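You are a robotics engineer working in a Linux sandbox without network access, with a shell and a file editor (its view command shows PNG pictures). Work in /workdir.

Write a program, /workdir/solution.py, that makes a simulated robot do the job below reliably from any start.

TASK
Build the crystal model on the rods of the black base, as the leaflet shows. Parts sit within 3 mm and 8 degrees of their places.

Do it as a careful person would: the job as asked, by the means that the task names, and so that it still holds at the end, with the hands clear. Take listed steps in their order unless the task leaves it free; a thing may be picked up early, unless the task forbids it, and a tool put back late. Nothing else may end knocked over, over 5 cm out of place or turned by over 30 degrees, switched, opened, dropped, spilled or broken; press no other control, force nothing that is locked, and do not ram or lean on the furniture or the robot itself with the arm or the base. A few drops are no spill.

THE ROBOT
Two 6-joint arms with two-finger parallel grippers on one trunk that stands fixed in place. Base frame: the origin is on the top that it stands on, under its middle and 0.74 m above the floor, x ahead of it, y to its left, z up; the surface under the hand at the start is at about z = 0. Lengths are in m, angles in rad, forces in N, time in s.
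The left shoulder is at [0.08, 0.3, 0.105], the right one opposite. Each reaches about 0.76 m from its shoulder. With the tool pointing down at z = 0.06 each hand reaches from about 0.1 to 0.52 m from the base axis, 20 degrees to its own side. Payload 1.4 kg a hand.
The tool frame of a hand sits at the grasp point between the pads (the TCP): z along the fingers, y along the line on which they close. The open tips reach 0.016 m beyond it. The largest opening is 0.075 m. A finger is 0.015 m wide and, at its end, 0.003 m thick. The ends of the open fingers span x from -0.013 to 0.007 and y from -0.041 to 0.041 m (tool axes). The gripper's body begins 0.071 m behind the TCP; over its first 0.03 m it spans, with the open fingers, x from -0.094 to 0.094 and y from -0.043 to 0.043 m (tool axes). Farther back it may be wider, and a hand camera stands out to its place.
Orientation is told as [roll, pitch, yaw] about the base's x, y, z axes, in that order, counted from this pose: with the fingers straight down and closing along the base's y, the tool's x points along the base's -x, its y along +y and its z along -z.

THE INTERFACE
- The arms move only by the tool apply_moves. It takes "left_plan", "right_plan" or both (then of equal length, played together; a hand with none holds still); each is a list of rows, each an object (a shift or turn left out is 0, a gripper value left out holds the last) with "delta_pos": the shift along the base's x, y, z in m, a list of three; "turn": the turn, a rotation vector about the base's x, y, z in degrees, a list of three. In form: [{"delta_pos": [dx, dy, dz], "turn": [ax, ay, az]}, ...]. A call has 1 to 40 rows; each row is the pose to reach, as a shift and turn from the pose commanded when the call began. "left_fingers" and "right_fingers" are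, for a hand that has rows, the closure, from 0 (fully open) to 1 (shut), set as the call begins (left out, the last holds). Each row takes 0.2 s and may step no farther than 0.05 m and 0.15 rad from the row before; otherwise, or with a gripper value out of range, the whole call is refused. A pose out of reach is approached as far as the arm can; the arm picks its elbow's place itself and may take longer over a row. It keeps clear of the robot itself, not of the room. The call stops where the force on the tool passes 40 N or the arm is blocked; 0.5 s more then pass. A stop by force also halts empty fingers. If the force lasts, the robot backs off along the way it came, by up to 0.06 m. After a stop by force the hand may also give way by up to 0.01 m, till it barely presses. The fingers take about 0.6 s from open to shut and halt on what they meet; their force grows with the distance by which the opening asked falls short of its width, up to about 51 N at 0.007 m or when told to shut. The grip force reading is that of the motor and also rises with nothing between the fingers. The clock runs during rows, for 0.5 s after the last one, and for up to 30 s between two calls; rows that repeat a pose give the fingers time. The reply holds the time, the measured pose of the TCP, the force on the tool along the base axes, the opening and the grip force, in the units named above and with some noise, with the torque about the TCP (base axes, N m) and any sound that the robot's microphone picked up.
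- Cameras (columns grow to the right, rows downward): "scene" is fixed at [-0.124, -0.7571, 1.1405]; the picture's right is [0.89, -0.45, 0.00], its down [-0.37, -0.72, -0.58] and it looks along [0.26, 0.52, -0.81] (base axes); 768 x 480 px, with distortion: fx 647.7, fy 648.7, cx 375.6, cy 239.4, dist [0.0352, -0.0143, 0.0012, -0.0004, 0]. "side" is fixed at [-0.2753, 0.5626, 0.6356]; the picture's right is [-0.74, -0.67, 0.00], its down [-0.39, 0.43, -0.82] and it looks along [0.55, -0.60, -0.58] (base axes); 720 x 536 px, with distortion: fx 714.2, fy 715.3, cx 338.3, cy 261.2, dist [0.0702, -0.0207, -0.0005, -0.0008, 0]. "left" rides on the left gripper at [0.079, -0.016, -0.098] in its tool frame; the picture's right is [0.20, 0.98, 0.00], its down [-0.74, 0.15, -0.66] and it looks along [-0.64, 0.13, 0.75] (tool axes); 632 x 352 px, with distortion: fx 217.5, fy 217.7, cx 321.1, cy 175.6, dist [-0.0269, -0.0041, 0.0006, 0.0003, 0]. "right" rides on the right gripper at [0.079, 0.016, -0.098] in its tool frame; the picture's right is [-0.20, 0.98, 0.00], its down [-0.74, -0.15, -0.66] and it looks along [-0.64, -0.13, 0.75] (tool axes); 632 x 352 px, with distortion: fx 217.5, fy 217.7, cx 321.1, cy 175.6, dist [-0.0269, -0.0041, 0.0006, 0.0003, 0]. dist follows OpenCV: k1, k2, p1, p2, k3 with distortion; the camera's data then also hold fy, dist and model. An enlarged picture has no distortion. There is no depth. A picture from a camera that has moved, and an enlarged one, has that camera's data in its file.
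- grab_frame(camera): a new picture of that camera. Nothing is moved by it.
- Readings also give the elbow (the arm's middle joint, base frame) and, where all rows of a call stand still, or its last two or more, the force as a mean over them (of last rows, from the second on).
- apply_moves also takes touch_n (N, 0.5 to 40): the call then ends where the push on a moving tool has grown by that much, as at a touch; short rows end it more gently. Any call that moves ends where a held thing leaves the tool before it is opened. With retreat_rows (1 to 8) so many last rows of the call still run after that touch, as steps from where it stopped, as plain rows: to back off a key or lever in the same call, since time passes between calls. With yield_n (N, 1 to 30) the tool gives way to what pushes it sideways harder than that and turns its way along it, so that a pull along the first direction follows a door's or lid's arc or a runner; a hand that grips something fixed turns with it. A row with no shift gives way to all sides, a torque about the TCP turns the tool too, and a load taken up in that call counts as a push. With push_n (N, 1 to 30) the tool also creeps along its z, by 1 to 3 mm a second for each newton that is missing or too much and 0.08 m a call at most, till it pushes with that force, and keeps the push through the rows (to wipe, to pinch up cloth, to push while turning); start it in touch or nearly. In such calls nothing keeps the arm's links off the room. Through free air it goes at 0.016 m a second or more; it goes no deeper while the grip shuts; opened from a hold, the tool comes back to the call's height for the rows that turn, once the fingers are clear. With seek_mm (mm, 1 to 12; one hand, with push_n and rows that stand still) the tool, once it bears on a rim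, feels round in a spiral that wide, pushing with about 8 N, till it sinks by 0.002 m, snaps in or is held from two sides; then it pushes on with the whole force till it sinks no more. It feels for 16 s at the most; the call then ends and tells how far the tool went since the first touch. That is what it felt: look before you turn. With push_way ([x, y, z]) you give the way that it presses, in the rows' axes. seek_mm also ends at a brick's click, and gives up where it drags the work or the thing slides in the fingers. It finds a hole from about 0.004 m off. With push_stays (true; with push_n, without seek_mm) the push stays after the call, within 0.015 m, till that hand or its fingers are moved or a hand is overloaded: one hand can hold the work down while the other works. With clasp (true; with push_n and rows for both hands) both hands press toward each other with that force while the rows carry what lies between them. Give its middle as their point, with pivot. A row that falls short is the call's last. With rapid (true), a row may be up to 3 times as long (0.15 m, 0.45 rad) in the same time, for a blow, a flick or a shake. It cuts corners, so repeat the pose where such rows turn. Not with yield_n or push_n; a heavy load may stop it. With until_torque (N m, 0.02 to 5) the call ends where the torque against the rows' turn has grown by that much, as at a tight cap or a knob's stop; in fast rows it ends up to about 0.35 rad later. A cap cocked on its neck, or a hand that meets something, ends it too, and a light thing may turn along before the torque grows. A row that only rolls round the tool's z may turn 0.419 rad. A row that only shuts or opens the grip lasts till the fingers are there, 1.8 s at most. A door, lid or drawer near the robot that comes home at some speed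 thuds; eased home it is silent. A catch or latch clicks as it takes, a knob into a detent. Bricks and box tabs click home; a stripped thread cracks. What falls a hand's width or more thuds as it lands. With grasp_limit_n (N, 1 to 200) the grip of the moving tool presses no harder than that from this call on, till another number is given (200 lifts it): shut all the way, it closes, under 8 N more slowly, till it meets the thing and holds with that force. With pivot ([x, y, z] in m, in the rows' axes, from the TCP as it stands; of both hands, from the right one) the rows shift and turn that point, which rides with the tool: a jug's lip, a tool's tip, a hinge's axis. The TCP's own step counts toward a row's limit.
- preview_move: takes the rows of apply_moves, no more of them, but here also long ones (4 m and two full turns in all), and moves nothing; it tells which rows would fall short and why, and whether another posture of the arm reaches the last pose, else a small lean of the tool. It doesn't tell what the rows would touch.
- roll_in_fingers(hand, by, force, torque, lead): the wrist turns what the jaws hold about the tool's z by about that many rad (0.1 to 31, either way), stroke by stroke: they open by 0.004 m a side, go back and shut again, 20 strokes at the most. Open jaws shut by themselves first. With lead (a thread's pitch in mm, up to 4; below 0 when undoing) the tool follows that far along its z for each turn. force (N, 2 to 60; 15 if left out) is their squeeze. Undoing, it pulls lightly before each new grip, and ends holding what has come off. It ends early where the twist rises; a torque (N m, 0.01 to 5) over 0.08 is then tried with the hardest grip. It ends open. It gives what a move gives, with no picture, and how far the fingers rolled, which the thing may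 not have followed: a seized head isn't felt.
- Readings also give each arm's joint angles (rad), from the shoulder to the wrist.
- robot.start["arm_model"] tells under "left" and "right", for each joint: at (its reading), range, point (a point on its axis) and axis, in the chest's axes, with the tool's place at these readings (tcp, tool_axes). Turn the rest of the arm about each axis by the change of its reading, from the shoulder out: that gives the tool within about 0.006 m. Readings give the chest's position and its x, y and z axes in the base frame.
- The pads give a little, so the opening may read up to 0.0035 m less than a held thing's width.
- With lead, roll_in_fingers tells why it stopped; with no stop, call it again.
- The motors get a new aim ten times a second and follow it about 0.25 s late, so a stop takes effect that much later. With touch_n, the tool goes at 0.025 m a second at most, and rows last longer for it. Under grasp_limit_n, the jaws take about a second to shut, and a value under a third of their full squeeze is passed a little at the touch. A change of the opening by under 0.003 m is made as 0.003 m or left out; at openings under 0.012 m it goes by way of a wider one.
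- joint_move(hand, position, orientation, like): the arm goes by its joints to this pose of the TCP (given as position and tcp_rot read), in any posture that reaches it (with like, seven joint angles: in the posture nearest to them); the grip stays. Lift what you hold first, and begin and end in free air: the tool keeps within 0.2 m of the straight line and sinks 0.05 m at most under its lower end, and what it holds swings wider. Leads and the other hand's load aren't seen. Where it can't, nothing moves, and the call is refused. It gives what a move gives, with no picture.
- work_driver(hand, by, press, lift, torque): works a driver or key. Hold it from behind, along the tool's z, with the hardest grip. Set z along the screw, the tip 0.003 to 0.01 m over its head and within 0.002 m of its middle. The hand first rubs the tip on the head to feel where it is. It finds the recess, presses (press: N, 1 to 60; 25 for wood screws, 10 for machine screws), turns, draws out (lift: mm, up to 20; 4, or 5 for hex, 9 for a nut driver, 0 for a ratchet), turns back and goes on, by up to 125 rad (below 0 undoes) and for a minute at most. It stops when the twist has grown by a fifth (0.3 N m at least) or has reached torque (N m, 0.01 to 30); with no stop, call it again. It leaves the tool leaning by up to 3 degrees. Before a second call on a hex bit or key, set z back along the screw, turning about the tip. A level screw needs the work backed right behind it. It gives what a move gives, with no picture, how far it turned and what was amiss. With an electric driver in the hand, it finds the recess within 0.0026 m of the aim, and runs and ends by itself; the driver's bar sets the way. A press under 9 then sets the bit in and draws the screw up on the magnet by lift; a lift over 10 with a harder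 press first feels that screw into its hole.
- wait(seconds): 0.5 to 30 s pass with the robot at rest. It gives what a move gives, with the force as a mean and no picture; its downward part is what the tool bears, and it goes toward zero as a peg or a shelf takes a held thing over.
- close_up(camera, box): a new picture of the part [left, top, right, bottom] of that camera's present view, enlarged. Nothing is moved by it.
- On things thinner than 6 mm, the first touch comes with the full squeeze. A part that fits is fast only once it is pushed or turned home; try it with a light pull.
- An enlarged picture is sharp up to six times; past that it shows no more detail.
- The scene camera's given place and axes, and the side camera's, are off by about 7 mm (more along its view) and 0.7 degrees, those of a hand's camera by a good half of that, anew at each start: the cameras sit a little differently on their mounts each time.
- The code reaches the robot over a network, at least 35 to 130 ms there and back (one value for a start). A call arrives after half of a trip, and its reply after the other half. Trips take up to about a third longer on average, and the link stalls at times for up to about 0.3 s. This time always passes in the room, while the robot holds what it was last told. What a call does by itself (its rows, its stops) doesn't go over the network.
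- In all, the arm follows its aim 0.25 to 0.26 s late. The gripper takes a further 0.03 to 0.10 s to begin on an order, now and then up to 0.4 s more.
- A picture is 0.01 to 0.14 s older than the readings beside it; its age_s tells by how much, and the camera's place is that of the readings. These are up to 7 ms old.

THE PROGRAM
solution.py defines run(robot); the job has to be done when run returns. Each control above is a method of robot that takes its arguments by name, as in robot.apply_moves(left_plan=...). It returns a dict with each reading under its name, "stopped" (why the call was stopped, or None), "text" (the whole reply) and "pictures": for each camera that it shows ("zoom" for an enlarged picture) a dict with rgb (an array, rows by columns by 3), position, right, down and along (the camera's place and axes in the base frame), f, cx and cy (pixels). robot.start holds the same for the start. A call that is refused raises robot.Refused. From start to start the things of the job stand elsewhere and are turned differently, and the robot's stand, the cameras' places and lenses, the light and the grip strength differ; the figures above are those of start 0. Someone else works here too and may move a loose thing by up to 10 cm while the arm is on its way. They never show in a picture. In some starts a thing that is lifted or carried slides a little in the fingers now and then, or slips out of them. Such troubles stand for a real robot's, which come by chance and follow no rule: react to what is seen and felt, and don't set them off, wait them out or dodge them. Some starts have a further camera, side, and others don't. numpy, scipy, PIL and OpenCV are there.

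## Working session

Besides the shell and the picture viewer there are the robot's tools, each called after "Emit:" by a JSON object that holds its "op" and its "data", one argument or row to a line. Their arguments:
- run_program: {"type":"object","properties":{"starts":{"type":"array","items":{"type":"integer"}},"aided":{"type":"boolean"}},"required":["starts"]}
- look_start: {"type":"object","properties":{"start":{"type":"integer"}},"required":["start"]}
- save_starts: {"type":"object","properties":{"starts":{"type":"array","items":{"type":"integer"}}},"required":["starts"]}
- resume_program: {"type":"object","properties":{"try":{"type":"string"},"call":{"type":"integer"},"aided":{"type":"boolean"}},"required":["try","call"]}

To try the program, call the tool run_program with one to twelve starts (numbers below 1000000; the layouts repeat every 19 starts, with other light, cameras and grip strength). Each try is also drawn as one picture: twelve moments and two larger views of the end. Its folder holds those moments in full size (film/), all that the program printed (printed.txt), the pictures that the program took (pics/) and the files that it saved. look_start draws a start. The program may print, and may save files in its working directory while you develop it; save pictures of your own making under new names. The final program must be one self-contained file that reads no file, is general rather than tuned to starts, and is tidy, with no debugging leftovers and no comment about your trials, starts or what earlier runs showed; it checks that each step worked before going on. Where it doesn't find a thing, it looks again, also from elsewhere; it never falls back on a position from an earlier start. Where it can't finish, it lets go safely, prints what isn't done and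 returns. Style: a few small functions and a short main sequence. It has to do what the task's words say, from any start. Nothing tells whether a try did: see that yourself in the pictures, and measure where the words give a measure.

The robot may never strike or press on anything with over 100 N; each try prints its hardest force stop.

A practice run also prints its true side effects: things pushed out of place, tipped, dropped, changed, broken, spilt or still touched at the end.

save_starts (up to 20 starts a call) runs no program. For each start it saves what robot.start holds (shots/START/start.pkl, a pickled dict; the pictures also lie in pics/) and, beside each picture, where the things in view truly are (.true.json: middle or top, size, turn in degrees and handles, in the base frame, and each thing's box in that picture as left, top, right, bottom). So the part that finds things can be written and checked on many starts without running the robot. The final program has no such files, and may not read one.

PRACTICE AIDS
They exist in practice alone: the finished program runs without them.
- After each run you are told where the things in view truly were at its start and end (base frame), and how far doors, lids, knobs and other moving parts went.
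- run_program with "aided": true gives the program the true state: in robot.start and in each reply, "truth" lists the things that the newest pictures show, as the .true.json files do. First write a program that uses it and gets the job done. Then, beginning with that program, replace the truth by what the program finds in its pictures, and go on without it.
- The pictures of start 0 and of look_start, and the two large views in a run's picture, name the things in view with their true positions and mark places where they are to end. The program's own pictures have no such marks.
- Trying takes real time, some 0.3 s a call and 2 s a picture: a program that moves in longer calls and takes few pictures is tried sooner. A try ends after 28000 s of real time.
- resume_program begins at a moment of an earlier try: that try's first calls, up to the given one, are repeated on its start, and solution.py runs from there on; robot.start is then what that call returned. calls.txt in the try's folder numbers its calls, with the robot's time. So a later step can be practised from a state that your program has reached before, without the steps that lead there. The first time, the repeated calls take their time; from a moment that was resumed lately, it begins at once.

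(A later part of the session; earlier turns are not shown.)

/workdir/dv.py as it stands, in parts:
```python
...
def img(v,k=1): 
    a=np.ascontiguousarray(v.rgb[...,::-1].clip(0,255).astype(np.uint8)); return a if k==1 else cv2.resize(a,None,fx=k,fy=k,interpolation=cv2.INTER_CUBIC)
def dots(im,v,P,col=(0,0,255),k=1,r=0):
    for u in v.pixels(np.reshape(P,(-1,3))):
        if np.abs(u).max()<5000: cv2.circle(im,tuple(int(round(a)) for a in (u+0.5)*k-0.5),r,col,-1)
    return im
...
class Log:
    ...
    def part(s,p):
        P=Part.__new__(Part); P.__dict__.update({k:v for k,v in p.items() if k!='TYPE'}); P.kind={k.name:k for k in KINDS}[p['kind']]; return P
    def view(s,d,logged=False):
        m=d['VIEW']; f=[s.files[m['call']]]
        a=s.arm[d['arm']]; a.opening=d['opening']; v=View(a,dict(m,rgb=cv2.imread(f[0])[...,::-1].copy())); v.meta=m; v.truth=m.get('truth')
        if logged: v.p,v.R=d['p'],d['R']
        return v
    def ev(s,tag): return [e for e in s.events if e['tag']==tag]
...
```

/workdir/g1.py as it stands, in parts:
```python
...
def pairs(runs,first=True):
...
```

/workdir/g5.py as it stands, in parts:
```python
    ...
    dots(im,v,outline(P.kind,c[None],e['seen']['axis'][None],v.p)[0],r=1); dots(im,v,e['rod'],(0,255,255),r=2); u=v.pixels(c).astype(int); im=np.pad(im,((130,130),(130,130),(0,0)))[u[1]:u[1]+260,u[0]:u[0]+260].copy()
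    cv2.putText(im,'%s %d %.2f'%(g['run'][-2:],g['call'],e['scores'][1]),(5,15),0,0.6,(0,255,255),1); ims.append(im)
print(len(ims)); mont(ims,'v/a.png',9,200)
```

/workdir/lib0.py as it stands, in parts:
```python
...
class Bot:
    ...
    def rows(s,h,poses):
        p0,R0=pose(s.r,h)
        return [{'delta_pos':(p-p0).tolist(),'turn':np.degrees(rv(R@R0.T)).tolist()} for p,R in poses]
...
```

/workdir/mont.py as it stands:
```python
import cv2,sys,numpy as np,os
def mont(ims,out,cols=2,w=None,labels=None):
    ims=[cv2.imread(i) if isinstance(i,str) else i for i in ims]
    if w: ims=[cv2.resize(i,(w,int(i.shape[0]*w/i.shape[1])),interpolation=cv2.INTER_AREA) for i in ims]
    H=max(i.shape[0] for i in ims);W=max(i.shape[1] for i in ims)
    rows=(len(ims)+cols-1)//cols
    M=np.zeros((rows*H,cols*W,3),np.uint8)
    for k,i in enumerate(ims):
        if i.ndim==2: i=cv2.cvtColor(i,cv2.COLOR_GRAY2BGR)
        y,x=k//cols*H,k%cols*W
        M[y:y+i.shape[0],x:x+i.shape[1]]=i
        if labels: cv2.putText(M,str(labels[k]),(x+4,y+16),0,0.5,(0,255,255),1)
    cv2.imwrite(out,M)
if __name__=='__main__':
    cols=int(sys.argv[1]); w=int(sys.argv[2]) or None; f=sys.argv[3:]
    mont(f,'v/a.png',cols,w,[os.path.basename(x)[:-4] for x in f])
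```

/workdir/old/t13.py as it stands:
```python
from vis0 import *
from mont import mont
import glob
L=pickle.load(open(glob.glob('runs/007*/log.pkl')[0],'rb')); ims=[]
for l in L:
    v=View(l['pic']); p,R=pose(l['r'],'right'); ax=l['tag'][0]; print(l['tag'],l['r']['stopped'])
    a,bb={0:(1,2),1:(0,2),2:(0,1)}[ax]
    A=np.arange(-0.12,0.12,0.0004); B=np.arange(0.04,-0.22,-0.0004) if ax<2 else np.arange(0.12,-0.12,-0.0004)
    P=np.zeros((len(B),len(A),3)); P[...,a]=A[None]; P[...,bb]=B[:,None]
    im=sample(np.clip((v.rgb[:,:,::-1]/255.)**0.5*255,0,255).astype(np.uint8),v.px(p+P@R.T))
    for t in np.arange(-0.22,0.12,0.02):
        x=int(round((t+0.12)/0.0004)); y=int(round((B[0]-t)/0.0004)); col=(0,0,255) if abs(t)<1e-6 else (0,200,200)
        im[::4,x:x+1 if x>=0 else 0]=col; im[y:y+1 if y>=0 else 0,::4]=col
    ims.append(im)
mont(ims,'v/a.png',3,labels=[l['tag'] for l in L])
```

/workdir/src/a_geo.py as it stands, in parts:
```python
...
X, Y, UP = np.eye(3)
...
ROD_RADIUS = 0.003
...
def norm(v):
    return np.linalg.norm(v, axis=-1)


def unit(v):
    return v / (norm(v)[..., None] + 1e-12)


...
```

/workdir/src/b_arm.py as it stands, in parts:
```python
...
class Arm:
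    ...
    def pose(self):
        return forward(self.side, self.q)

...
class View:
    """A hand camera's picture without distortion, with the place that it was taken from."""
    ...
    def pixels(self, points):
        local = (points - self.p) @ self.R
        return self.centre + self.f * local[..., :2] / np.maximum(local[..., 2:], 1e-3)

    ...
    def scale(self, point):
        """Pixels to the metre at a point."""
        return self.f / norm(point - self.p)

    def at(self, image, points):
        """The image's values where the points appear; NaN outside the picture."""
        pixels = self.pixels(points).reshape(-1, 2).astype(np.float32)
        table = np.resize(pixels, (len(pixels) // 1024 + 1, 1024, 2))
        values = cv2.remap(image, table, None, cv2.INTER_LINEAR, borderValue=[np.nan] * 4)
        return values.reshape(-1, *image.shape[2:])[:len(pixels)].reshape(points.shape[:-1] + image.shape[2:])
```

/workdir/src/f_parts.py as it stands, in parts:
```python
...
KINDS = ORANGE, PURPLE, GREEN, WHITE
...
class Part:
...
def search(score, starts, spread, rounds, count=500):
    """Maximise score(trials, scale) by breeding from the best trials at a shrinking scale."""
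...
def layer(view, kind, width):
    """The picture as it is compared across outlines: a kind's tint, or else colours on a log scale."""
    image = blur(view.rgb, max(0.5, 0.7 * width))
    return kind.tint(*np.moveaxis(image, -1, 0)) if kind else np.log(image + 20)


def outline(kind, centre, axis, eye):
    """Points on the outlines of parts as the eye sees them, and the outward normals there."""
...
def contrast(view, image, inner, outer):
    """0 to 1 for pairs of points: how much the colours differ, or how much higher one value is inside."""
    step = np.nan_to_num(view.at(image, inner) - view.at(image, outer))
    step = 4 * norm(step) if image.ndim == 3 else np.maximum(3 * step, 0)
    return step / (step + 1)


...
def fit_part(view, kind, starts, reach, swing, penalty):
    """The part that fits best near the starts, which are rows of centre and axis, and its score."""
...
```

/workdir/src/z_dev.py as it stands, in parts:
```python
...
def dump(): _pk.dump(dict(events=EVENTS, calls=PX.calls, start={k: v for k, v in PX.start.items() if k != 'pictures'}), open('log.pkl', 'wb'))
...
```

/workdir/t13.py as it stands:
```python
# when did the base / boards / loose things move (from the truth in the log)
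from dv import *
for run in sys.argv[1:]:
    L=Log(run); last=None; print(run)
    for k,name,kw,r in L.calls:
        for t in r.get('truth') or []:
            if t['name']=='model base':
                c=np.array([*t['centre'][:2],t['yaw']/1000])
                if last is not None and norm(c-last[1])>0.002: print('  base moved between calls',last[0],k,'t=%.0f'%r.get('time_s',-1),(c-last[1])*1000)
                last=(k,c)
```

```bash
cd /workdir; python3 t13.py 012_start57 012_start64 012_start61; grep -v "sink\|inspect\|sight base" runs/012_start58/out.txt | cut -c1-210 | head -70
```

```text
012_start57
  base moved between calls 27 28 t=59 [ 36. -49.   5.]
012_start64
  base moved between calls 326 327 t=484 [1. 2. 1.]
012_start61
[49 96s cpu13 real143] misfit mm [0.7 2.  1.9 9.5 1.9 1.3 1.1 2.  0.5 1.  1.9 3.4 0.6 0.8]
[49 96s cpu13 real143] base [ 0.4403  0.0074  0.      0.      0.     -0.1769] (array([ 0.6, -0.1,  0.4,  0.7, -0.4, -3.1]), array([-4.8,  2.6,  2.8,  2. ,  6.1,  0.9])) (array([-0.3,  0.4,  0. ,  0.8,  0.3, -1.
[123 209s cpu27 real306] pick orange spacer left at [0.2468 0.2918 0.0048] [0.9995 0.0327 0.0025] seen [-17.7167  -3.042   17.0939] False lean 0.0
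[123 209s cpu27 real306] TROUBLE the orange spacer is no longer as it was
[142 236s cpu30 real348] pick orange spacer left at [0.2501 0.2899 0.0049] [0.9995 0.0293 0.0127] seen [-3.1311  0.1575 -0.546 ] True lean 0.0
[145 241s cpu30 real353] gripped 0.0115 [-0.7633  0.1012 -1.3102]
[150 246s cpu31 real362] approach orange spacer 0 cost inf heading -180.0 lean 89.0 depth 0.0 of 0.076
[167 269s cpu32 real398] set down [0.2305 0.0444 0.0055] [ 0.6397 -0.7686  0.0087] (array([0.233 , 0.045 , 0.0049]), array([ 0.6362, -0.7715,  0.009 ]))
[172 284s cpu35 real415] pick orange spacer right at [0.233  0.045  0.0049] [ 0.6362 -0.7715  0.009 ] seen [-2.913   3.4036  4.0172] True lean 0.0
[175 289s cpu35 real420] gripped 0.0115 [ 0.2461 -0.6058  0.0048]
[180 294s cpu35 real427] approach orange spacer 0 cost inf heading -180.0 lean 90.0 depth 0.0 of 0.076
[193 319s cpu37 real467] set down [ 0.3202 -0.4652  0.0035] [-0.6464 -0.763  -0.0006] (array([ 0.3221, -0.4656,  0.0054]), array([-0.6303, -0.7764,  0.0002]))
[197 326s cpu38 real477] pick orange spacer right at [ 0.3221 -0.4656  0.0054] [-0.6303 -0.7764  0.0002] seen [-2.7797  2.6832 -0.4058] True lean 35.0
[200 331s cpu38 real483] gripped 0.0115 [ 0.2482  0.47   -1.342 ]
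[205 336s cpu38 real492] approach orange spacer 0 cost 0.88 heading 90.0 lean 55.0 depth 0.03 of 0.076
[207 347s cpu39 real510] watcher 125 cost [1.02 1.12] elev 22.0 dist 0.253
[208 347s cpu39 real512]    rod left [0.604  2.01   1.3515] 0.48
[209 347s cpu39 real513]    rod right [0. 0. 0.] 0.0
[209 347s cpu39 real513] TROUBLE the rod is not where it was
[216 361s cpu40 real538] approach orange spacer 0 cost 0.88 heading 90.0 lean 55.0 depth 0.03 of 0.076
[219 374s cpu41 real561] watcher 125 cost [1.05 1.14] elev 19.0 dist 0.256
[220 374s cpu41 real562]    rod left [0.1837 0.6281 1.9708] 0.51
[221 374s cpu41 real563]    rod right [0. 0. 0.] 0.0
[221 374s cpu41 real563] TROUBLE the rod is not where it was
[228 385s cpu42 real584] approach orange spacer 0 cost 0.88 heading 90.0 lean 55.0 depth 0.03 of 0.076
[242 407s cpu43 real619] set down [ 0.2899 -0.374   0.0043] [-0.7623 -0.6473 -0.0038] (array([ 0.2909, -0.3739,  0.0045]), array([0.7565, 0.6539, 0.0008]))
[246 413s cpu45 real626] pick orange spacer right at [ 0.2909 -0.3739  0.0045] [0.7565 0.6539 0.0008] seen [ 0.2541  0.9135 -0.0643] True lean 0.0
[250 419s cpu45 real631] gripped 0.0115 [-0.8138  0.0496 -1.6532]
[255 425s cpu45 real638] approach orange spacer 0 cost inf heading -180.0 lean 90.0 depth 0.0 of 0.076
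[271 448s cpu47 real676] set down [ 0.2604 -0.4053  0.0043] [0.8662 0.4996 0.0028] (array([ 0.262 , -0.4043,  0.0045]), array([-0.8639, -0.5036,  0.0006]))
[271 448s cpu47 real677] TROUBLE no orange spacer can be taken
[275 453s cpu48 real682] TROUBLE no orange spacer can be taken
[279 457s cpu48 real687] TROUBLE no orange spacer can be taken
[283 462s cpu49 real692] TROUBLE no orange spacer can be taken
[287 466s cpu49 real696] TROUBLE no orange spacer can be taken
[293 479s cpu49 real708] end
```

```bash
cd /workdir && grep "sight base\|misfit\|TROUBLE" runs/012_start57/out.txt | cut -c1-200 | head -50
```

```text
[4 9s cpu2 real12] sight base left 0.2 [ 0.2998 -0.0205 -0.0144  0.0309  0.0502  0.0756] 0.89
[8 20s cpu3 real26] sight base left 0.05 [ 0.3127 -0.0168  0.0008  0.0296  0.0155  0.0778] 0.93
[11 25s cpu3 real34] sight base left 0.05 [ 0.3039 -0.0194 -0.0157  0.0422  0.0619  0.0776] 0.93
[14 32s cpu4 real44] sight base left 0.05 [ 0.2965 -0.0355 -0.0037  0.0216  0.069   0.0826] 0.92
[17 37s cpu5 real50] sight base left 0.05 [ 0.3061 -0.0202 -0.0178  0.031   0.0429  0.0781] 0.97
[20 39s cpu5 real56] sight base left 0.05 [ 0.3012 -0.0133 -0.0072  0.039   0.0504  0.0801] 0.98
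[23 43s cpu6 real63] sight base left 0.05 [ 0.3171 -0.0133 -0.0068  0.0414  0.0247  0.0786] 0.91
[26 50s cpu7 real74] sight base left 0.05 [ 0.3048 -0.023  -0.0095  0.0344  0.0464  0.0831] 0.89
[30 59s cpu8 real85] sight base right 0.05 [ 0.2985 -0.027  -0.0007 -0.0271  0.7878  0.2415] 0.16
[31 59s cpu9 real88] sight base right 0.15 [ 0.3529 -0.0907  0.011  -0.0489 -0.0133  0.2476] 0.79
[34 64s cpu9 real94] sight base right 0.05 [ 0.3446 -0.0976 -0.0008 -0.0297 -0.0174  0.2503] 0.88
[37 71s cpu10 real103] sight base right 0.05 [ 0.3359 -0.0976  0.0023 -0.0324  0.0071  0.261 ] 0.94
[40 74s cpu11 real109] sight base right 0.05 [ 0.337  -0.0932 -0.0014 -0.0595 -0.0173  0.2363] 0.92
[43 78s cpu11 real115] sight base right 0.05 [ 0.3343 -0.0914 -0.0035 -0.0449 -0.0268  0.2352] 0.99
[46 81s cpu12 real120] sight base right 0.05 [ 0.3375 -0.0781  0.005  -0.0222 -0.0206  0.2562] 1.0
[49 88s cpu13 real130] sight base right 0.05 [ 0.342  -0.1084  0.0031 -0.0576  0.004   0.251 ] 0.99
[50 93s cpu15 real138] misfit mm [17.5 14.2 28.5 15.7 10.3  9.5 12.2 17.6 12.8  4.6 11.7 14.7 18.8  0.2]
[50 93s cpu15 real138] TROUBLE the views of the base do not agree
[58 106s cpu17 real153] sight base left 0.2 [ 0.3362 -0.0695 -0.0173  0.0348  0.0476  0.1777] 0.81
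[62 116s cpu18 real163] sight base left 0.05 [ 0.3525 -0.072  -0.0006  0.0268  0.0048  0.1765] 0.93
[65 121s cpu18 real171] sight base left 0.05 [ 0.3339 -0.0679 -0.0096  0.0402  0.0641  0.1762] 0.95
[68 127s cpu19 real179] sight base left 0.05 [ 0.3389 -0.0767 -0.0114  0.0445  0.0465  0.1809] 1.0
[71 133s cpu20 real185] sight base left 0.05 [ 0.3451 -0.0654 -0.0156  0.0381  0.0377  0.1804] 0.92
[74 137s cpu20 real192] sight base left 0.05 [ 0.3354 -0.0767 -0.0067  0.0267  0.0497  0.1854] 0.89
[77 140s cpu21 real197] sight base left 0.05 [ 0.3446 -0.0679 -0.0005  0.0314  0.0242  0.1793] 0.93
[80 145s cpu22 real204] sight base left 0.05 [ 0.3484 -0.0724 -0.0111  0.0346  0.023   0.1864] 0.92
[84 153s cpu22 real214] sight base right 0.05 [ 0.3449 -0.093   0.0078 -0.0559  0.0113  0.2494] 0.9
[87 157s cpu23 real220] sight base right 0.05 [ 0.3388 -0.0948 -0.0005 -0.0248 -0.0144  0.2535] 0.96
[90 163s cpu24 real227] sight base right 0.05 [ 0.3236 -0.0862 -0.0011 -0.0244  0.0254  0.2655] 0.96
[93 166s cpu24 real232] sight base right 0.05 [ 0.3442 -0.0974  0.0015 -0.0656 -0.0264  0.2212] 0.94
[96 171s cpu25 real240] sight base right 0.05 [ 0.3326 -0.0831  0.0021 -0.0245 -0.019   0.249 ] 0.97
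[99 177s cpu26 real249] sight base right 0.05 [ 0.3251 -0.0995 -0.0075 -0.0338 -0.0173  0.2487] 0.94
[102 180s cpu26 real255] sight base right 0.05 [ 0.3463 -0.0873  0.0047 -0.0258 -0.0201  0.2563] 0.94
[103 186s cpu28 real262] misfit mm [1.9 1.3 3.6 2.1 4.6 1.1 1.3 2.2 0.7 1.7 2.3 1.1 1.8 1.7]
[231 389s cpu46 real547] TROUBLE the purple ball could not be lined up with the rod
[238 403s cpu47 real567] sight base left 0.12 [ 0.3512 -0.0999 -0.0019 -0.0026  0.005   0.1299] 0.98
[755 1034s cpu84 real1587] TROUBLE the fingers did not get round the green ball
[760 1039s cpu84 real1595] TROUBLE the right arm was held up
[829 1151s cpu92 real1743] TROUBLE the green ball could not be lined up with the rod
[836 1162s cpu93 real1761] sight base left 0.12 [ 0.3518 -0.1006 -0.0005 -0.0046  0.0126  0.1255] 0.57
```

```bash
cd /workdir && grep -h "misfit" runs/01[0-2]*/out.txt | python3 -c "
import sys,re,numpy as np
for l in sys.stdin:
    a=np.array([float(x) for x in re.findall(r'[\d.]+',l.split('mm')[1])]); print(np.percentile(a,[50,75,100]).round(1),end=' ')
"; echo; grep "] base" runs/012_start57/out.txt | cut -c1-250; for s in 57 59 66; do grep -B40 -m1 "could not be lined" runs/012_start$s/out.txt | grep "gauge\|approach\|watcher\|TROUBLE" | cut -c1-200; done
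```

```text
[1.6 2.1 3.1] [1.6 2.1 8.7] [1.8 2.3 4. ] [2.2 2.8 4.9] [1.8 2.6 7.3] [1.7 2.2 3.2] [1.2 1.6 3.2] [1.5 2.  5. ] [1.7 2.7 2.9] [13.5 17.  28.5] [1.8 2.2 4.6] [1.6 2.  9.5] [2.  3.  7.2] [1.  2.1 9.6] [1.6 2.6 6.3] [1.1 2.  8.9] [1.3 2.  2.8] [3.  3.5 4.3] [1.6 3.3 9.4] [1.6 2.4 2.9] 
[103 186s cpu28 real262] base [ 0.3524 -0.0999  0.      0.      0.      0.13  ] (array([-1. ,  1.2, -1.2, -3. , -0.3, -1.8]), array([-4.7,  1. ,  1.7, -2.1,  3.6,  5.6])) (array([-2.9, -0.3,  0.2, -0.8,  0.7, -4.6]), array([-7.1, -1.4,  4.1,  1.7, -0
[185 324s cpu42 real438] approach orange spacer 0 cost 0.01 heading -70.0 lean 25.0 depth 0.076 of 0.076
[188 333s cpu43 real453] watcher 58 cost [0.99 1.06] elev 20.0 dist 0.245
[194 336s cpu43 real463] gauge change [ 0.5971  1.856  -1.2766] tilt 1.4 held [ 0.7439 -0.4403 14.8898] 25.6
[198 338s cpu44 real467] gauge change [-1.0039 -0.6128  0.0339] tilt 0.4 held [ 0.9847  0.0838 14.8944] 25.2
[221 369s cpu45 real511] approach purple ball 0 cost 0.03 heading 30.0 lean 29.0 depth 0.029 of 0.029
[224 385s cpu46 real537] watcher 104 cost [1.07 1.08] elev 20.0 dist 0.276
[230 387s cpu46 real545] gauge change [-19.033  -11.5786  12.6791] tilt 0.0 held [-1.546   0.4136  5.5205] 29.4
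[231 389s cpu46 real547] TROUBLE the purple ball could not be lined up with the rod
[588 789s cpu63 real1193] approach green ball 4 cost 0.01 heading -50.0 lean 29.0 depth 0.031 of 0.031
[592 802s cpu64 real1213] watcher 150 cost [1.27 1.41] elev 21.0 dist 0.267
[596 804s cpu64 real1218] gauge change [ 4.4794  0.6478 -0.6567] tilt 0.0 held [ 1.9933  0.2988 10.4582] 29.3
[601 806s cpu65 real1224] gauge change [ 0.0457 -0.1934 -1.3115] tilt 0.0 held [ 1.8732  0.2678 10.3778] 29.3
[627 838s cpu66 real1274] approach green ball 3 cost 0.01 heading 60.0 lean 29.0 depth 0.031 of 0.031
[629 844s cpu66 real1284] watcher 113 cost [1.33 1.47] elev 19.0 dist 0.272
[635 847s cpu67 real1293] gauge change [13.3059 15.9563  4.3292] tilt 0.0 held [-3.0916  0.1492  5.7588] 28.7
[636 849s cpu67 real1295] TROUBLE the green ball could not be lined up with the rod
[580 814s cpu62 real1240] approach green ball 3 cost 0.01 heading 60.0 lean 24.0 depth 0.031 of 0.031
[582 822s cpu62 real1254] watcher 174 cost [1.2 1.2] elev 22.0 dist 0.295
[588 825s cpu62 real1262] gauge change [1.6825 2.4479 1.4554] tilt 0.0 held [-3.1482 -0.5867  5.3682] 24.0
[593 828s cpu63 real1269] gauge change [1.1994 1.7509 5.6757] tilt 0.0 held [-3.0882 -1.0439  5.3608] 24.0
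[599 832s cpu63 real1278] gauge change [-1.1858 -1.7276 -6.4619] tilt 0.0 held [-3.0535 -0.7159  5.4277] 24.0
[605 836s cpu64 real1286] gauge change [ 0.8092 -1.3673  7.7328] tilt 0.0 held [-3.2677 -0.9089  5.241 ] 24.0
[611 840s cpu64 real1294] gauge change [-0.2083 -0.3264 -7.4462] tilt 0.0 held [-3.1102 -0.9597  5.3555] 24.0
[614 842s cpu65 real1298] gauge change [0.3556 0.2452 6.7648] tilt 0.0 held [-3.5278 -0.7741  5.0616] 24.0
[615 844s cpu65 real1300] TROUBLE the green ball could not be lined up with the rod
```

```bash
cd /workdir && cat > t18.py <<'EOF'
# last gauge pair(s) before each line-up trouble / rod trouble
from dv import *
import re
ims=[]
for run in sorted(glob.glob('runs/%s*'%sys.argv[1])):
    L=Log(run)
    for l in open(run+'/out.txt'):
        if sys.argv[2] in l:
            c=int(l[1:].split()[0]); es=[e for e in L.ev('gauge') if e['call']<=c][-2:]
            for e in es:
                v=L.view(e['view'],True); im=img(v); s=L.part(e['seen']); p=L.part(e['part'])
                dots(im,v,outline(p.kind,p.centre[None],p.axis[None],v.p)[0],(255,128,0),r=1)
                dots(im,v,outline(s.kind,s.centre[None],s.axis[None],v.p)[0],r=2); dots(im,v,e['rod'],(0,255,255),r=3); dots(im,v,e['tip'],(255,128,0),r=3)
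                cv2.putText(im,'%s %d %s'%(run[-2:],e['call'],e['eye']),(5,25),0,0.8,(0,255,255),2); ims.append(im)
print(len(ims)); a=int(sys.argv[3]); mont(ims[a:a+24],'v/a.png',4,460)
EOF
python3 t18.py 012 "could not be lined" 0
```

```text
40
```

View /workdir/v/a.png

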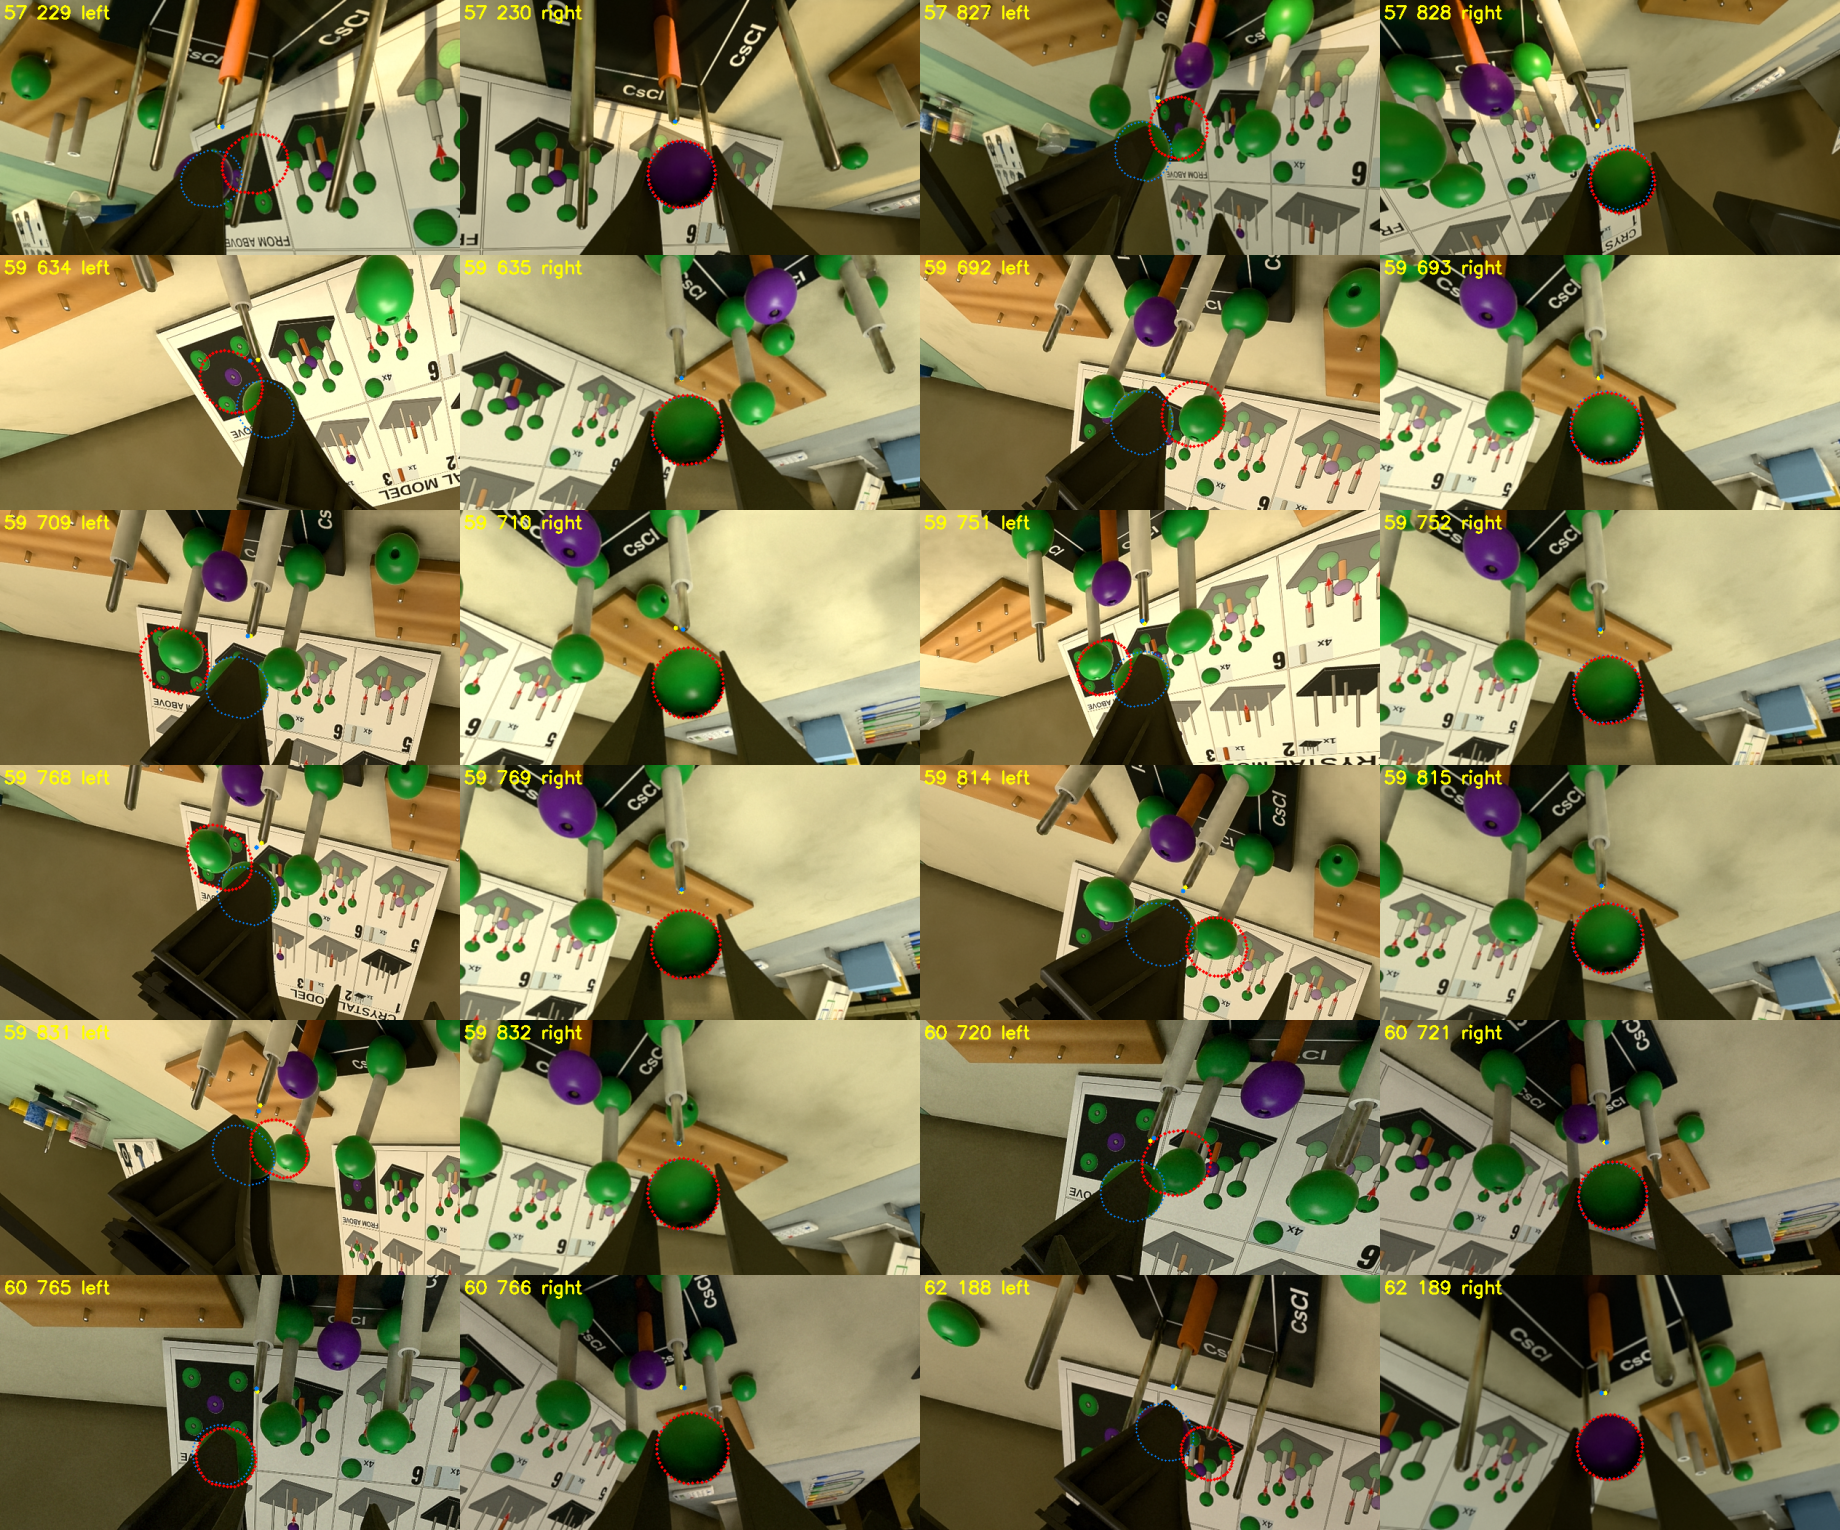

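```bash
cd /workdir && cat > g6.py <<'EOF'
from g1 import *
if not os.path.exists('/tmp/balls.pkl'):
    out=[]
    for g in pairs(['012_start%d'%n for n in range(57,67)]):
        g.pop('L')
        if g['part'].kind.ball and norm(g['part'].centre-g['tip']-g['gap'])<0.012:
            d=dict(run=g['run'],call=g['call'],kind=g['part'].kind.name,centre=g['part'].centre,axis=g['part'].axis,gap=g['gap'],tip=g['tip'],R=g['arm'].pose[1])
            for k,own in ('own',True),('watch',False):
                v=g[k]; d[k]=dict(rgb=v.rgb.astype(np.uint8),f=v.f,centre=v.centre,p=v.p,R=v.R,rod=g['ev'][own]['rod'],seen=g['ev'][own]['seen']['centre'])
            out.append(d)
    pickle.dump(out,open('/tmp/balls.pkl','wb'))
D=pickle.load(open('/tmp/balls.pkl','rb')); K={k.name:k for k in KINDS}
def mk(d):
    v=View.__new__(View); v.__dict__.update(d); v.rgb=v.rgb.astype(np.float32); return v
def fit_ball(view,part):
    kind,sight=part.kind,unit(part.centre-view.p)
    def score(centres,scale):
        width=max(0.003*scale,0.0003,0.8/view.scale(part.centre)); pixels=width*view.scale(part.centre)
        points,normals=outline(kind,centres,np.tile(part.axis,(len(centres),1)),view.p)
        tint=layer(view,kind,pixels); outer=points+width*normals
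        edges=contrast(view,layer(view,None,pixels),points-width*normals,outer)
        inside=np.nan_to_num(view.at(tint,points-(width+0.0007)*normals)); outside=np.nan_to_num(view.at(tint,outer+0.0007*normals))
        own=np.clip((inside-np.maximum(outside,0))/kind.least,0,1)
        return (edges*(A+(1-A)*own)).mean(-1)-PEN*norm(centres-part.centre)-20*abs((centres-part.centre)@sight)
    return search(score,part.centre[None],0.004,11)
def old(view,part):
    sight=unit(part.centre-view.p)
    s,v=fit_part(view,part.kind,np.r_[part.centre,part.axis][None],0.007,0,lambda c,_:20*abs((c-part.centre)@sight)+PEN*norm(c-part.centre)); return s.centre,v
A=0.2;PEN=10;F=fit_ball
exec(sys.argv[1]); E=[]
for d in D:
    P=Part(K[d['kind']],d['centre'],d['axis']); rows=[];gaps=[]
    for k in 'own','watch':
        v=mk(d[k]); c,s=F(v,P) if k=='watch' else (v.seen,0)
        sight=unit(c-v.p); side=unit(np.cross(sight,UP)); rows+=[10*side,np.cross(side,sight)]; gaps+=[r@(c-v.rod) for r in rows[-2:]]
    err=(np.linalg.lstsq(np.array(rows),np.array(gaps),rcond=None)[0]-d['gap'])*1000; E.append(norm(err[:2]))
    if E[-1]>2: print(d['run'],d['call'],d['kind'],err.round(1),round(s,2),'dir',(-sight@d['R']).round(2),'prior',((d['centre']-d['tip']-d['gap'])*1000).round(1))
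print(len(E),np.percentile(E,[50,80,90,95,100]).round(1))
EOF
python3 g6.py "pass" > /tmp/a.txt; python3 g6.py "F=old;PEN=15" > /tmp/b.txt & python3 g6.py "A=0;PEN=6" > /tmp/c.txt; wait; cat /tmp/a.txt /tmp/b.txt /tmp/c.txt
```

```text
012_start59 709 green ball [-4.8  1.1  1.7] 0.32 dir [-0.12  0.97 -0.23] prior [-0.2  0.9 -0.5]
012_start61 359 green ball [ 4.7 -3.8  1.3] 0.43 dir [-0.5  -0.86 -0.05] prior [0.6 0.1 1.6]
012_start66 668 green ball [ 2.2  1.7 -1.6] 0.22 dir [-0.07  0.96 -0.29] prior [1.5 2.2 0.9]
012_start66 684 green ball [ 1.6  1.3 -1.1] 0.26 dir [-0.02  0.95 -0.3 ] prior [ 1.5  2.3 -0.1]
100 [0.8 1.2 1.4 1.5 6.1]
012_start59 709 green ball [-4.8  1.   1.8] 0.39 dir [-0.12  0.97 -0.23] prior [-0.2  0.9 -0.5]
012_start61 359 green ball [ 4.8 -3.9  1.2] 0.46 dir [-0.5  -0.86 -0.05] prior [0.6 0.1 1.6]
012_start66 668 green ball [ 2.3  1.8 -1.7] 0.3 dir [-0.07  0.96 -0.29] prior [1.5 2.2 0.9]
100 [0.8 1.2 1.3 1.6 6.2]
012_start59 709 green ball [-4.8  1.1  1.7] 0.28 dir [-0.12  0.97 -0.23] prior [-0.2  0.9 -0.5]
012_start59 747 green ball [ 2.4  2.5 -3.6] 0.15 dir [-0.    0.95 -0.3 ] prior [0.3 0.2 1.2]
012_start61 359 green ball [ 4.7 -3.8  1.3] 0.42 dir [-0.5  -0.86 -0.04] prior [0.6 0.1 1.6]
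012_start66 668 green ball [ 2.2  1.7 -1.6] 0.17 dir [-0.07  0.96 -0.29] prior [1.5 2.2 0.9]
012_start66 684 green ball [ 1.6  1.3 -1.1] 0.22 dir [-0.02  0.95 -0.3 ] prior [ 1.5  2.3 -0.1]
100 [0.8 1.2 1.4 1.6 6. ]
```

```bash
cd /workdir && cat > t19.py <<'EOF'
from dv import *
ims=[]; S=[]; out=[]
for run in sorted(glob.glob('runs/%s*'%sys.argv[1])):
    L=Log(run)
    for e in L.ev('rod'):
        v=L.view(e['view'],True); d=e['end']+ROD_RADIUS*UP-e['guess']; side=unit(np.cross(UP,e['guess']-v.p)); S.append((e['score'],d@side*1000,d[2]*1000))
        out.append(dict(run=run[-2:],call=e['call'],guess=e['guess'],end=e['end'],score=e['score'],v=dict(rgb=v.rgb.astype(np.uint8),f=v.f,centre=v.centre,p=v.p,R=v.R)))
        if e['score']<0.3 or abs(d@side)>0.0042 or abs(d[2])>0.006:
            im=img(v); dots(im,v,e['end']+ROD_RADIUS*UP,(0,0,255),r=3); dots(im,v,e['guess'],(255,128,0),r=3); u=np.clip(v.pixels(e['guess']).astype(int),0,[631,351]); im=np.pad(im,((90,90),(90,90),(0,0)))[u[1]:u[1]+180,u[0]:u[0]+180].copy()
            cv2.putText(im,'%s %d %.2f'%(run[-2:],e['call'],e['score']),(5,15),0,0.55,(0,255,255),2); ims.append(im)
pickle.dump(out,open('/tmp/rods.pkl','wb'))
print(len(ims),len(S),np.percentile(S,[1,5,50,95,99],axis=0).round(2)); mont(ims[:54],'v/a.png',9,200)
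EOF
python3 t19.py 012
```

```text
28 585 [[ 0.25 -3.16 -3.55]
 [ 0.32 -2.11 -2.19]
 [ 0.48  0.34  0.95]
 [ 0.64  3.48  3.39]
 [ 0.69  5.14  4.87]]
```

View /workdir/v/a.png

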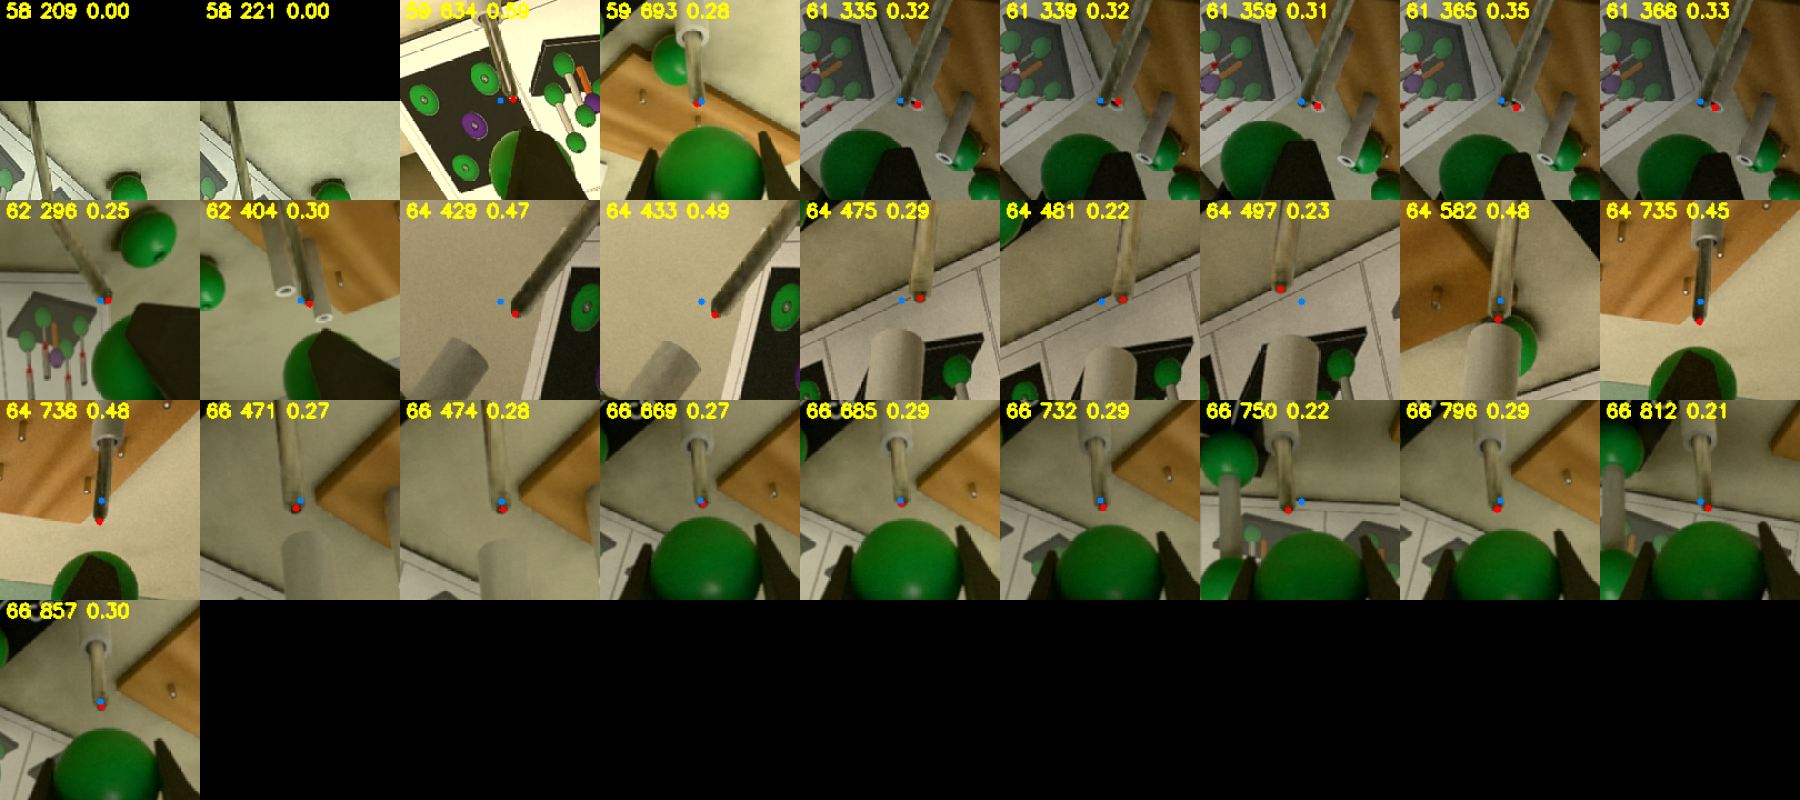

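```bash
cd /workdir && f(){ grep -v "inspect\|sight base\|   rod\|   held" runs/012_start$1/out.txt | grep -B$3 -A$4 -m1 "$2" | cut -c1-200; echo; }; f 61 STOPPED 14 8; f 61 "did not get round" 3 8; f 57 "did not get round" 2 6; f 63 "did not get round" 2 6;  f 59 "did not get round" 2 6; f 64 "held up" 6 4
```

```text
[455 628s cpu52 real940]    sink [ 0.1142  0.2885 23.6526] short 0.8 [1.1, 1.5, 0.5]
[456 629s cpu52 real941]    sink [-0.8656 -0.8682 19.9611] short 0.1 [-0.2, 2.1, 0.3]
[457 630s cpu53 real942]    sink [ 0.0425 -0.9535 18.3619] short 1.5 [0.4, 0.6, 2.1]
[458 630s cpu53 real944]    sink [-0.5099  0.1326 13.4964] short 0 [0.5, -1.9, 2.0]
[459 631s cpu53 real945]    sink [ 0.0897 -0.4729 10.8294] short 0.3 [-0.5, 0.0, 1.5]
[460 632s cpu53 real946]    sink [-0.2908  0.6114  6.1142] short 0 [0.9, -1.4, 2.1]
[461 633s cpu53 real947]    sink [0.1168 0.1027 2.4393] short 0 [0.0, -1.0, 2.4]
[462 634s cpu53 real949]    sink [-0.2695 -0.012  -0.2619] short 0.3 [2.2, -1.1, 1.4]
[463 637s cpu53 real953]    lower [-0.3438 -1.1288  2.7594] 0.0339 8.0 [-0.1, 0.6, 2.9]
[467 642s cpu53 real959] seated? left 0.17
[468 642s cpu53 real960] seated? right 0.0
[471 649s cpu53 real966] seated? left 0.75
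[475 655s cpu54 real974] pick green ball left at [0.2694 0.2431 0.0156] [-0.0089  0.0031  1.    ] seen [1.0559 1.0975 1.1108] True lean 35.0
[482 661s cpu54 real980] TROUBLE the fingers did not get round the green ball
[483 662s cpu54 real982] STOPPED stopped in row 6 (left hand): the force on the tool passed its limit at 40 N (the readings are from after the stop); the commanded pose is now the measured one
[498 684s cpu57 real1014] pick green ball left at [0.2684 0.2456 0.0177] [-0.0014 -0.0034  1.    ] seen [-0.0694 -1.917  -0.7588] True lean 35.0
[501 689s cpu57 real1020] gripped 0.0348 [ 0.0986  0.0869 -1.3557]
[503 692s cpu57 real1026] approach green ball 2 cost 0.34 heading -30.0 lean 35.0 depth 0.091 of 0.121
[505 700s cpu57 real1039] watcher 131 cost [1.01 1.05] elev 19.0 dist 0.278
[511 704s cpu58 real1048] gauge change [2.3756 3.1264 1.6432] tilt 0.0 held [-2.4718 -0.2305  5.9985] 34.9
[515 706s cpu58 real1053] gauge change [ 0.357  -0.1483 -0.3155] tilt 0.0 held [-2.563  -0.0971  5.9093] 34.9
[516 707s cpu58 real1055]    sink [ 0.1308  1.0039 25.376 ] short 3.2 [0.2, -0.8, 2.1]
[517 708s cpu58 real1056]    sink [ 0.1406  0.2832 24.0953] short 4.9 [0.8, -1.4, 3.0]

[468 642s cpu53 real960] seated? right 0.0
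[471 649s cpu53 real966] seated? left 0.75
[475 655s cpu54 real974] pick green ball left at [0.2694 0.2431 0.0156] [-0.0089  0.0031  1.    ] seen [1.0559 1.0975 1.1108] True lean 35.0
[482 661s cpu54 real980] TROUBLE the fingers did not get round the green ball
[483 662s cpu54 real982] STOPPED stopped in row 6 (left hand): the force on the tool passed its limit at 40 N (the readings are from after the stop); the commanded pose is now the measured one
[498 684s cpu57 real1014] pick green ball left at [0.2684 0.2456 0.0177] [-0.0014 -0.0034  1.    ] seen [-0.0694 -1.917  -0.7588] True lean 35.0
[501 689s cpu57 real1020] gripped 0.0348 [ 0.0986  0.0869 -1.3557]
[503 692s cpu57 real1026] approach green ball 2 cost 0.34 heading -30.0 lean 35.0 depth 0.091 of 0.121
[505 700s cpu57 real1039] watcher 131 cost [1.01 1.05] elev 19.0 dist 0.278
[511 704s cpu58 real1048] gauge change [2.3756 3.1264 1.6432] tilt 0.0 held [-2.4718 -0.2305  5.9985] 34.9
[515 706s cpu58 real1053] gauge change [ 0.357  -0.1483 -0.3155] tilt 0.0 held [-2.563  -0.0971  5.9093] 34.9
[516 707s cpu58 real1055]    sink [ 0.1308  1.0039 25.376 ] short 3.2 [0.2, -0.8, 2.1]

[743 1017s cpu83 real1566] seated? right 0.74
[748 1028s cpu84 real1580] pick green ball right at [ 0.1659 -0.3118  0.0185] [ 0.9862 -0.1282  0.1045] seen [ 0.5387  0.283  -1.2953] False lean 25.0
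[755 1034s cpu84 real1587] TROUBLE the fingers did not get round the green ball
[760 1039s cpu84 real1595] TROUBLE the right arm was held up
[814 1129s cpu91 real1709] pick green ball right at [ 0.1637 -0.3103  0.0185] [ 0.9913 -0.1157  0.0634] seen [ 2.2664 -0.5119 -0.6828] False lean 35.0
[817 1134s cpu91 real1715] gripped 0.0347 [-0.7111  0.0275 -0.9224]
[819 1137s cpu91 real1720] approach green ball 2 cost 0.2 heading 30.0 lean 51.0 depth 0.031 of 0.031
[821 1145s cpu92 real1729] watcher 175 cost [0.86 0.98] elev 20.0 dist 0.204
[828 1150s cpu92 real1741] gauge change [-13.2824  -9.7329  11.9234] tilt 0.0 held [-4.701   0.6858  5.9206] 51.1

[281 437s cpu39 real633] TROUBLE the green ball is no longer as it was
[299 464s cpu41 real667] pick green ball left at [0.1797 0.3863 0.0187] [0.0143 0.0038 0.9999] seen [-1.0614 -1.1086 -1.1081] False lean 45.0
[306 470s cpu41 real674] TROUBLE the fingers did not get round the green ball
[311 476s cpu42 real680] TROUBLE the left arm was held up
[319 486s cpu43 real692] pick green ball left at [0.4688 0.4185 0.0153] [0.0183 0.0102 0.9998] seen [ 5.3774  1.3817 -0.0497] True lean 40.0
[322 492s cpu43 real698] gripped 0.0338 [ 0.5208  0.5733 -1.2752]
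[324 495s cpu44 real704] approach green ball 1 cost 0.39 heading -40.0 lean 41.0 depth 0.091 of 0.121
[326 503s cpu44 real718] watcher 129 cost [1.01 1.2 ] elev 22.0 dist 0.242
[331 506s cpu45 real727] gauge change [ 2.9848 -1.7482  1.7689] tilt 0.0 held [-2.4774  0.3715  5.3487] 41.4

[167 273s cpu31 real393] seated? left 0.35
[172 283s cpu32 real404] pick purple ball left at [0.5032 0.0506 0.0142] [-0.0036 -0.0065  1.    ] seen [1.2324 1.3335 0.6913] True lean 20.0
[177 287s cpu32 real408] TROUBLE the fingers did not get round the purple ball
[199 321s cpu34 real452] pick purple ball left at [0.5033 0.0504 0.0151] [ 0.0003 -0.0096  1.    ] seen [ 1.6873 -0.7258 -0.8941] True lean 20.0
[206 329s cpu34 real460] gripped 0.0306 [ 0.9936 -1.1469  3.0203]
[208 332s cpu34 real464] approach purple ball 0 cost 0.07 heading -40.0 lean 21.0 depth 0.029 of 0.029
[211 340s cpu35 real478] watcher 62 cost [1.32 1.35] elev 22.0 dist 0.249
[217 342s cpu35 real486] gauge change [2.2447 0.5956 0.0551] tilt 0.0 held [ 0.7181 -0.5016  9.7959] 20.8
[220 344s cpu36 real491] gauge change [ 1.142   0.0779 -0.6362] tilt 0.0 held [ 0.7618 -0.1593  9.7634] 20.8

[748 1008s cpu79 real1643]    sink [-0.2096  0.4006 -0.353 ] short 2.1 [1.1, 2.1, 0.8]
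[749 1009s cpu79 real1647]    lower [-0.583  -0.0264 -0.6572] 0.0354 7.4 [0.4, 1.5, 2.6]
[753 1013s cpu79 real1654] seated? right 0.73
[757 1024s cpu81 real1669] pick green ball left at [0.1324 0.3399 0.0194] [ 0.0343 -0.0136  0.9993] seen [ 5.6186 -0.6172 -2.6205] True lean 10.0
[762 1030s cpu81 real1678] gripped 0.0343 [-0.3363  0.479  -0.8264]
[764 1034s cpu81 real1684] approach green ball 2 cost inf heading -180.0 lean -10.0 depth 0.0 of 0.031
[766 1040s cpu83 real1697] TROUBLE the left arm was held up
[767 1041s cpu83 real1699] STOPPED stopped in row 3 (left hand): the arm was blocked (forearm on something outside); the commanded pose is now the measured one
[767 1041s cpu84 real1699] approach green ball 2 cost inf heading -180.0 lean -10.0 depth 0.0 of 0.031
[772 1051s cpu86 real1718]    sink [ 0.3076  0.6652 10.4693] short 0 [1.3, 1.7, 1.1]
[773 1052s cpu86 real1719]    sink [0.4637 0.4456 8.3334] short 0.9 [0.3, 0.0, 0.8]
```

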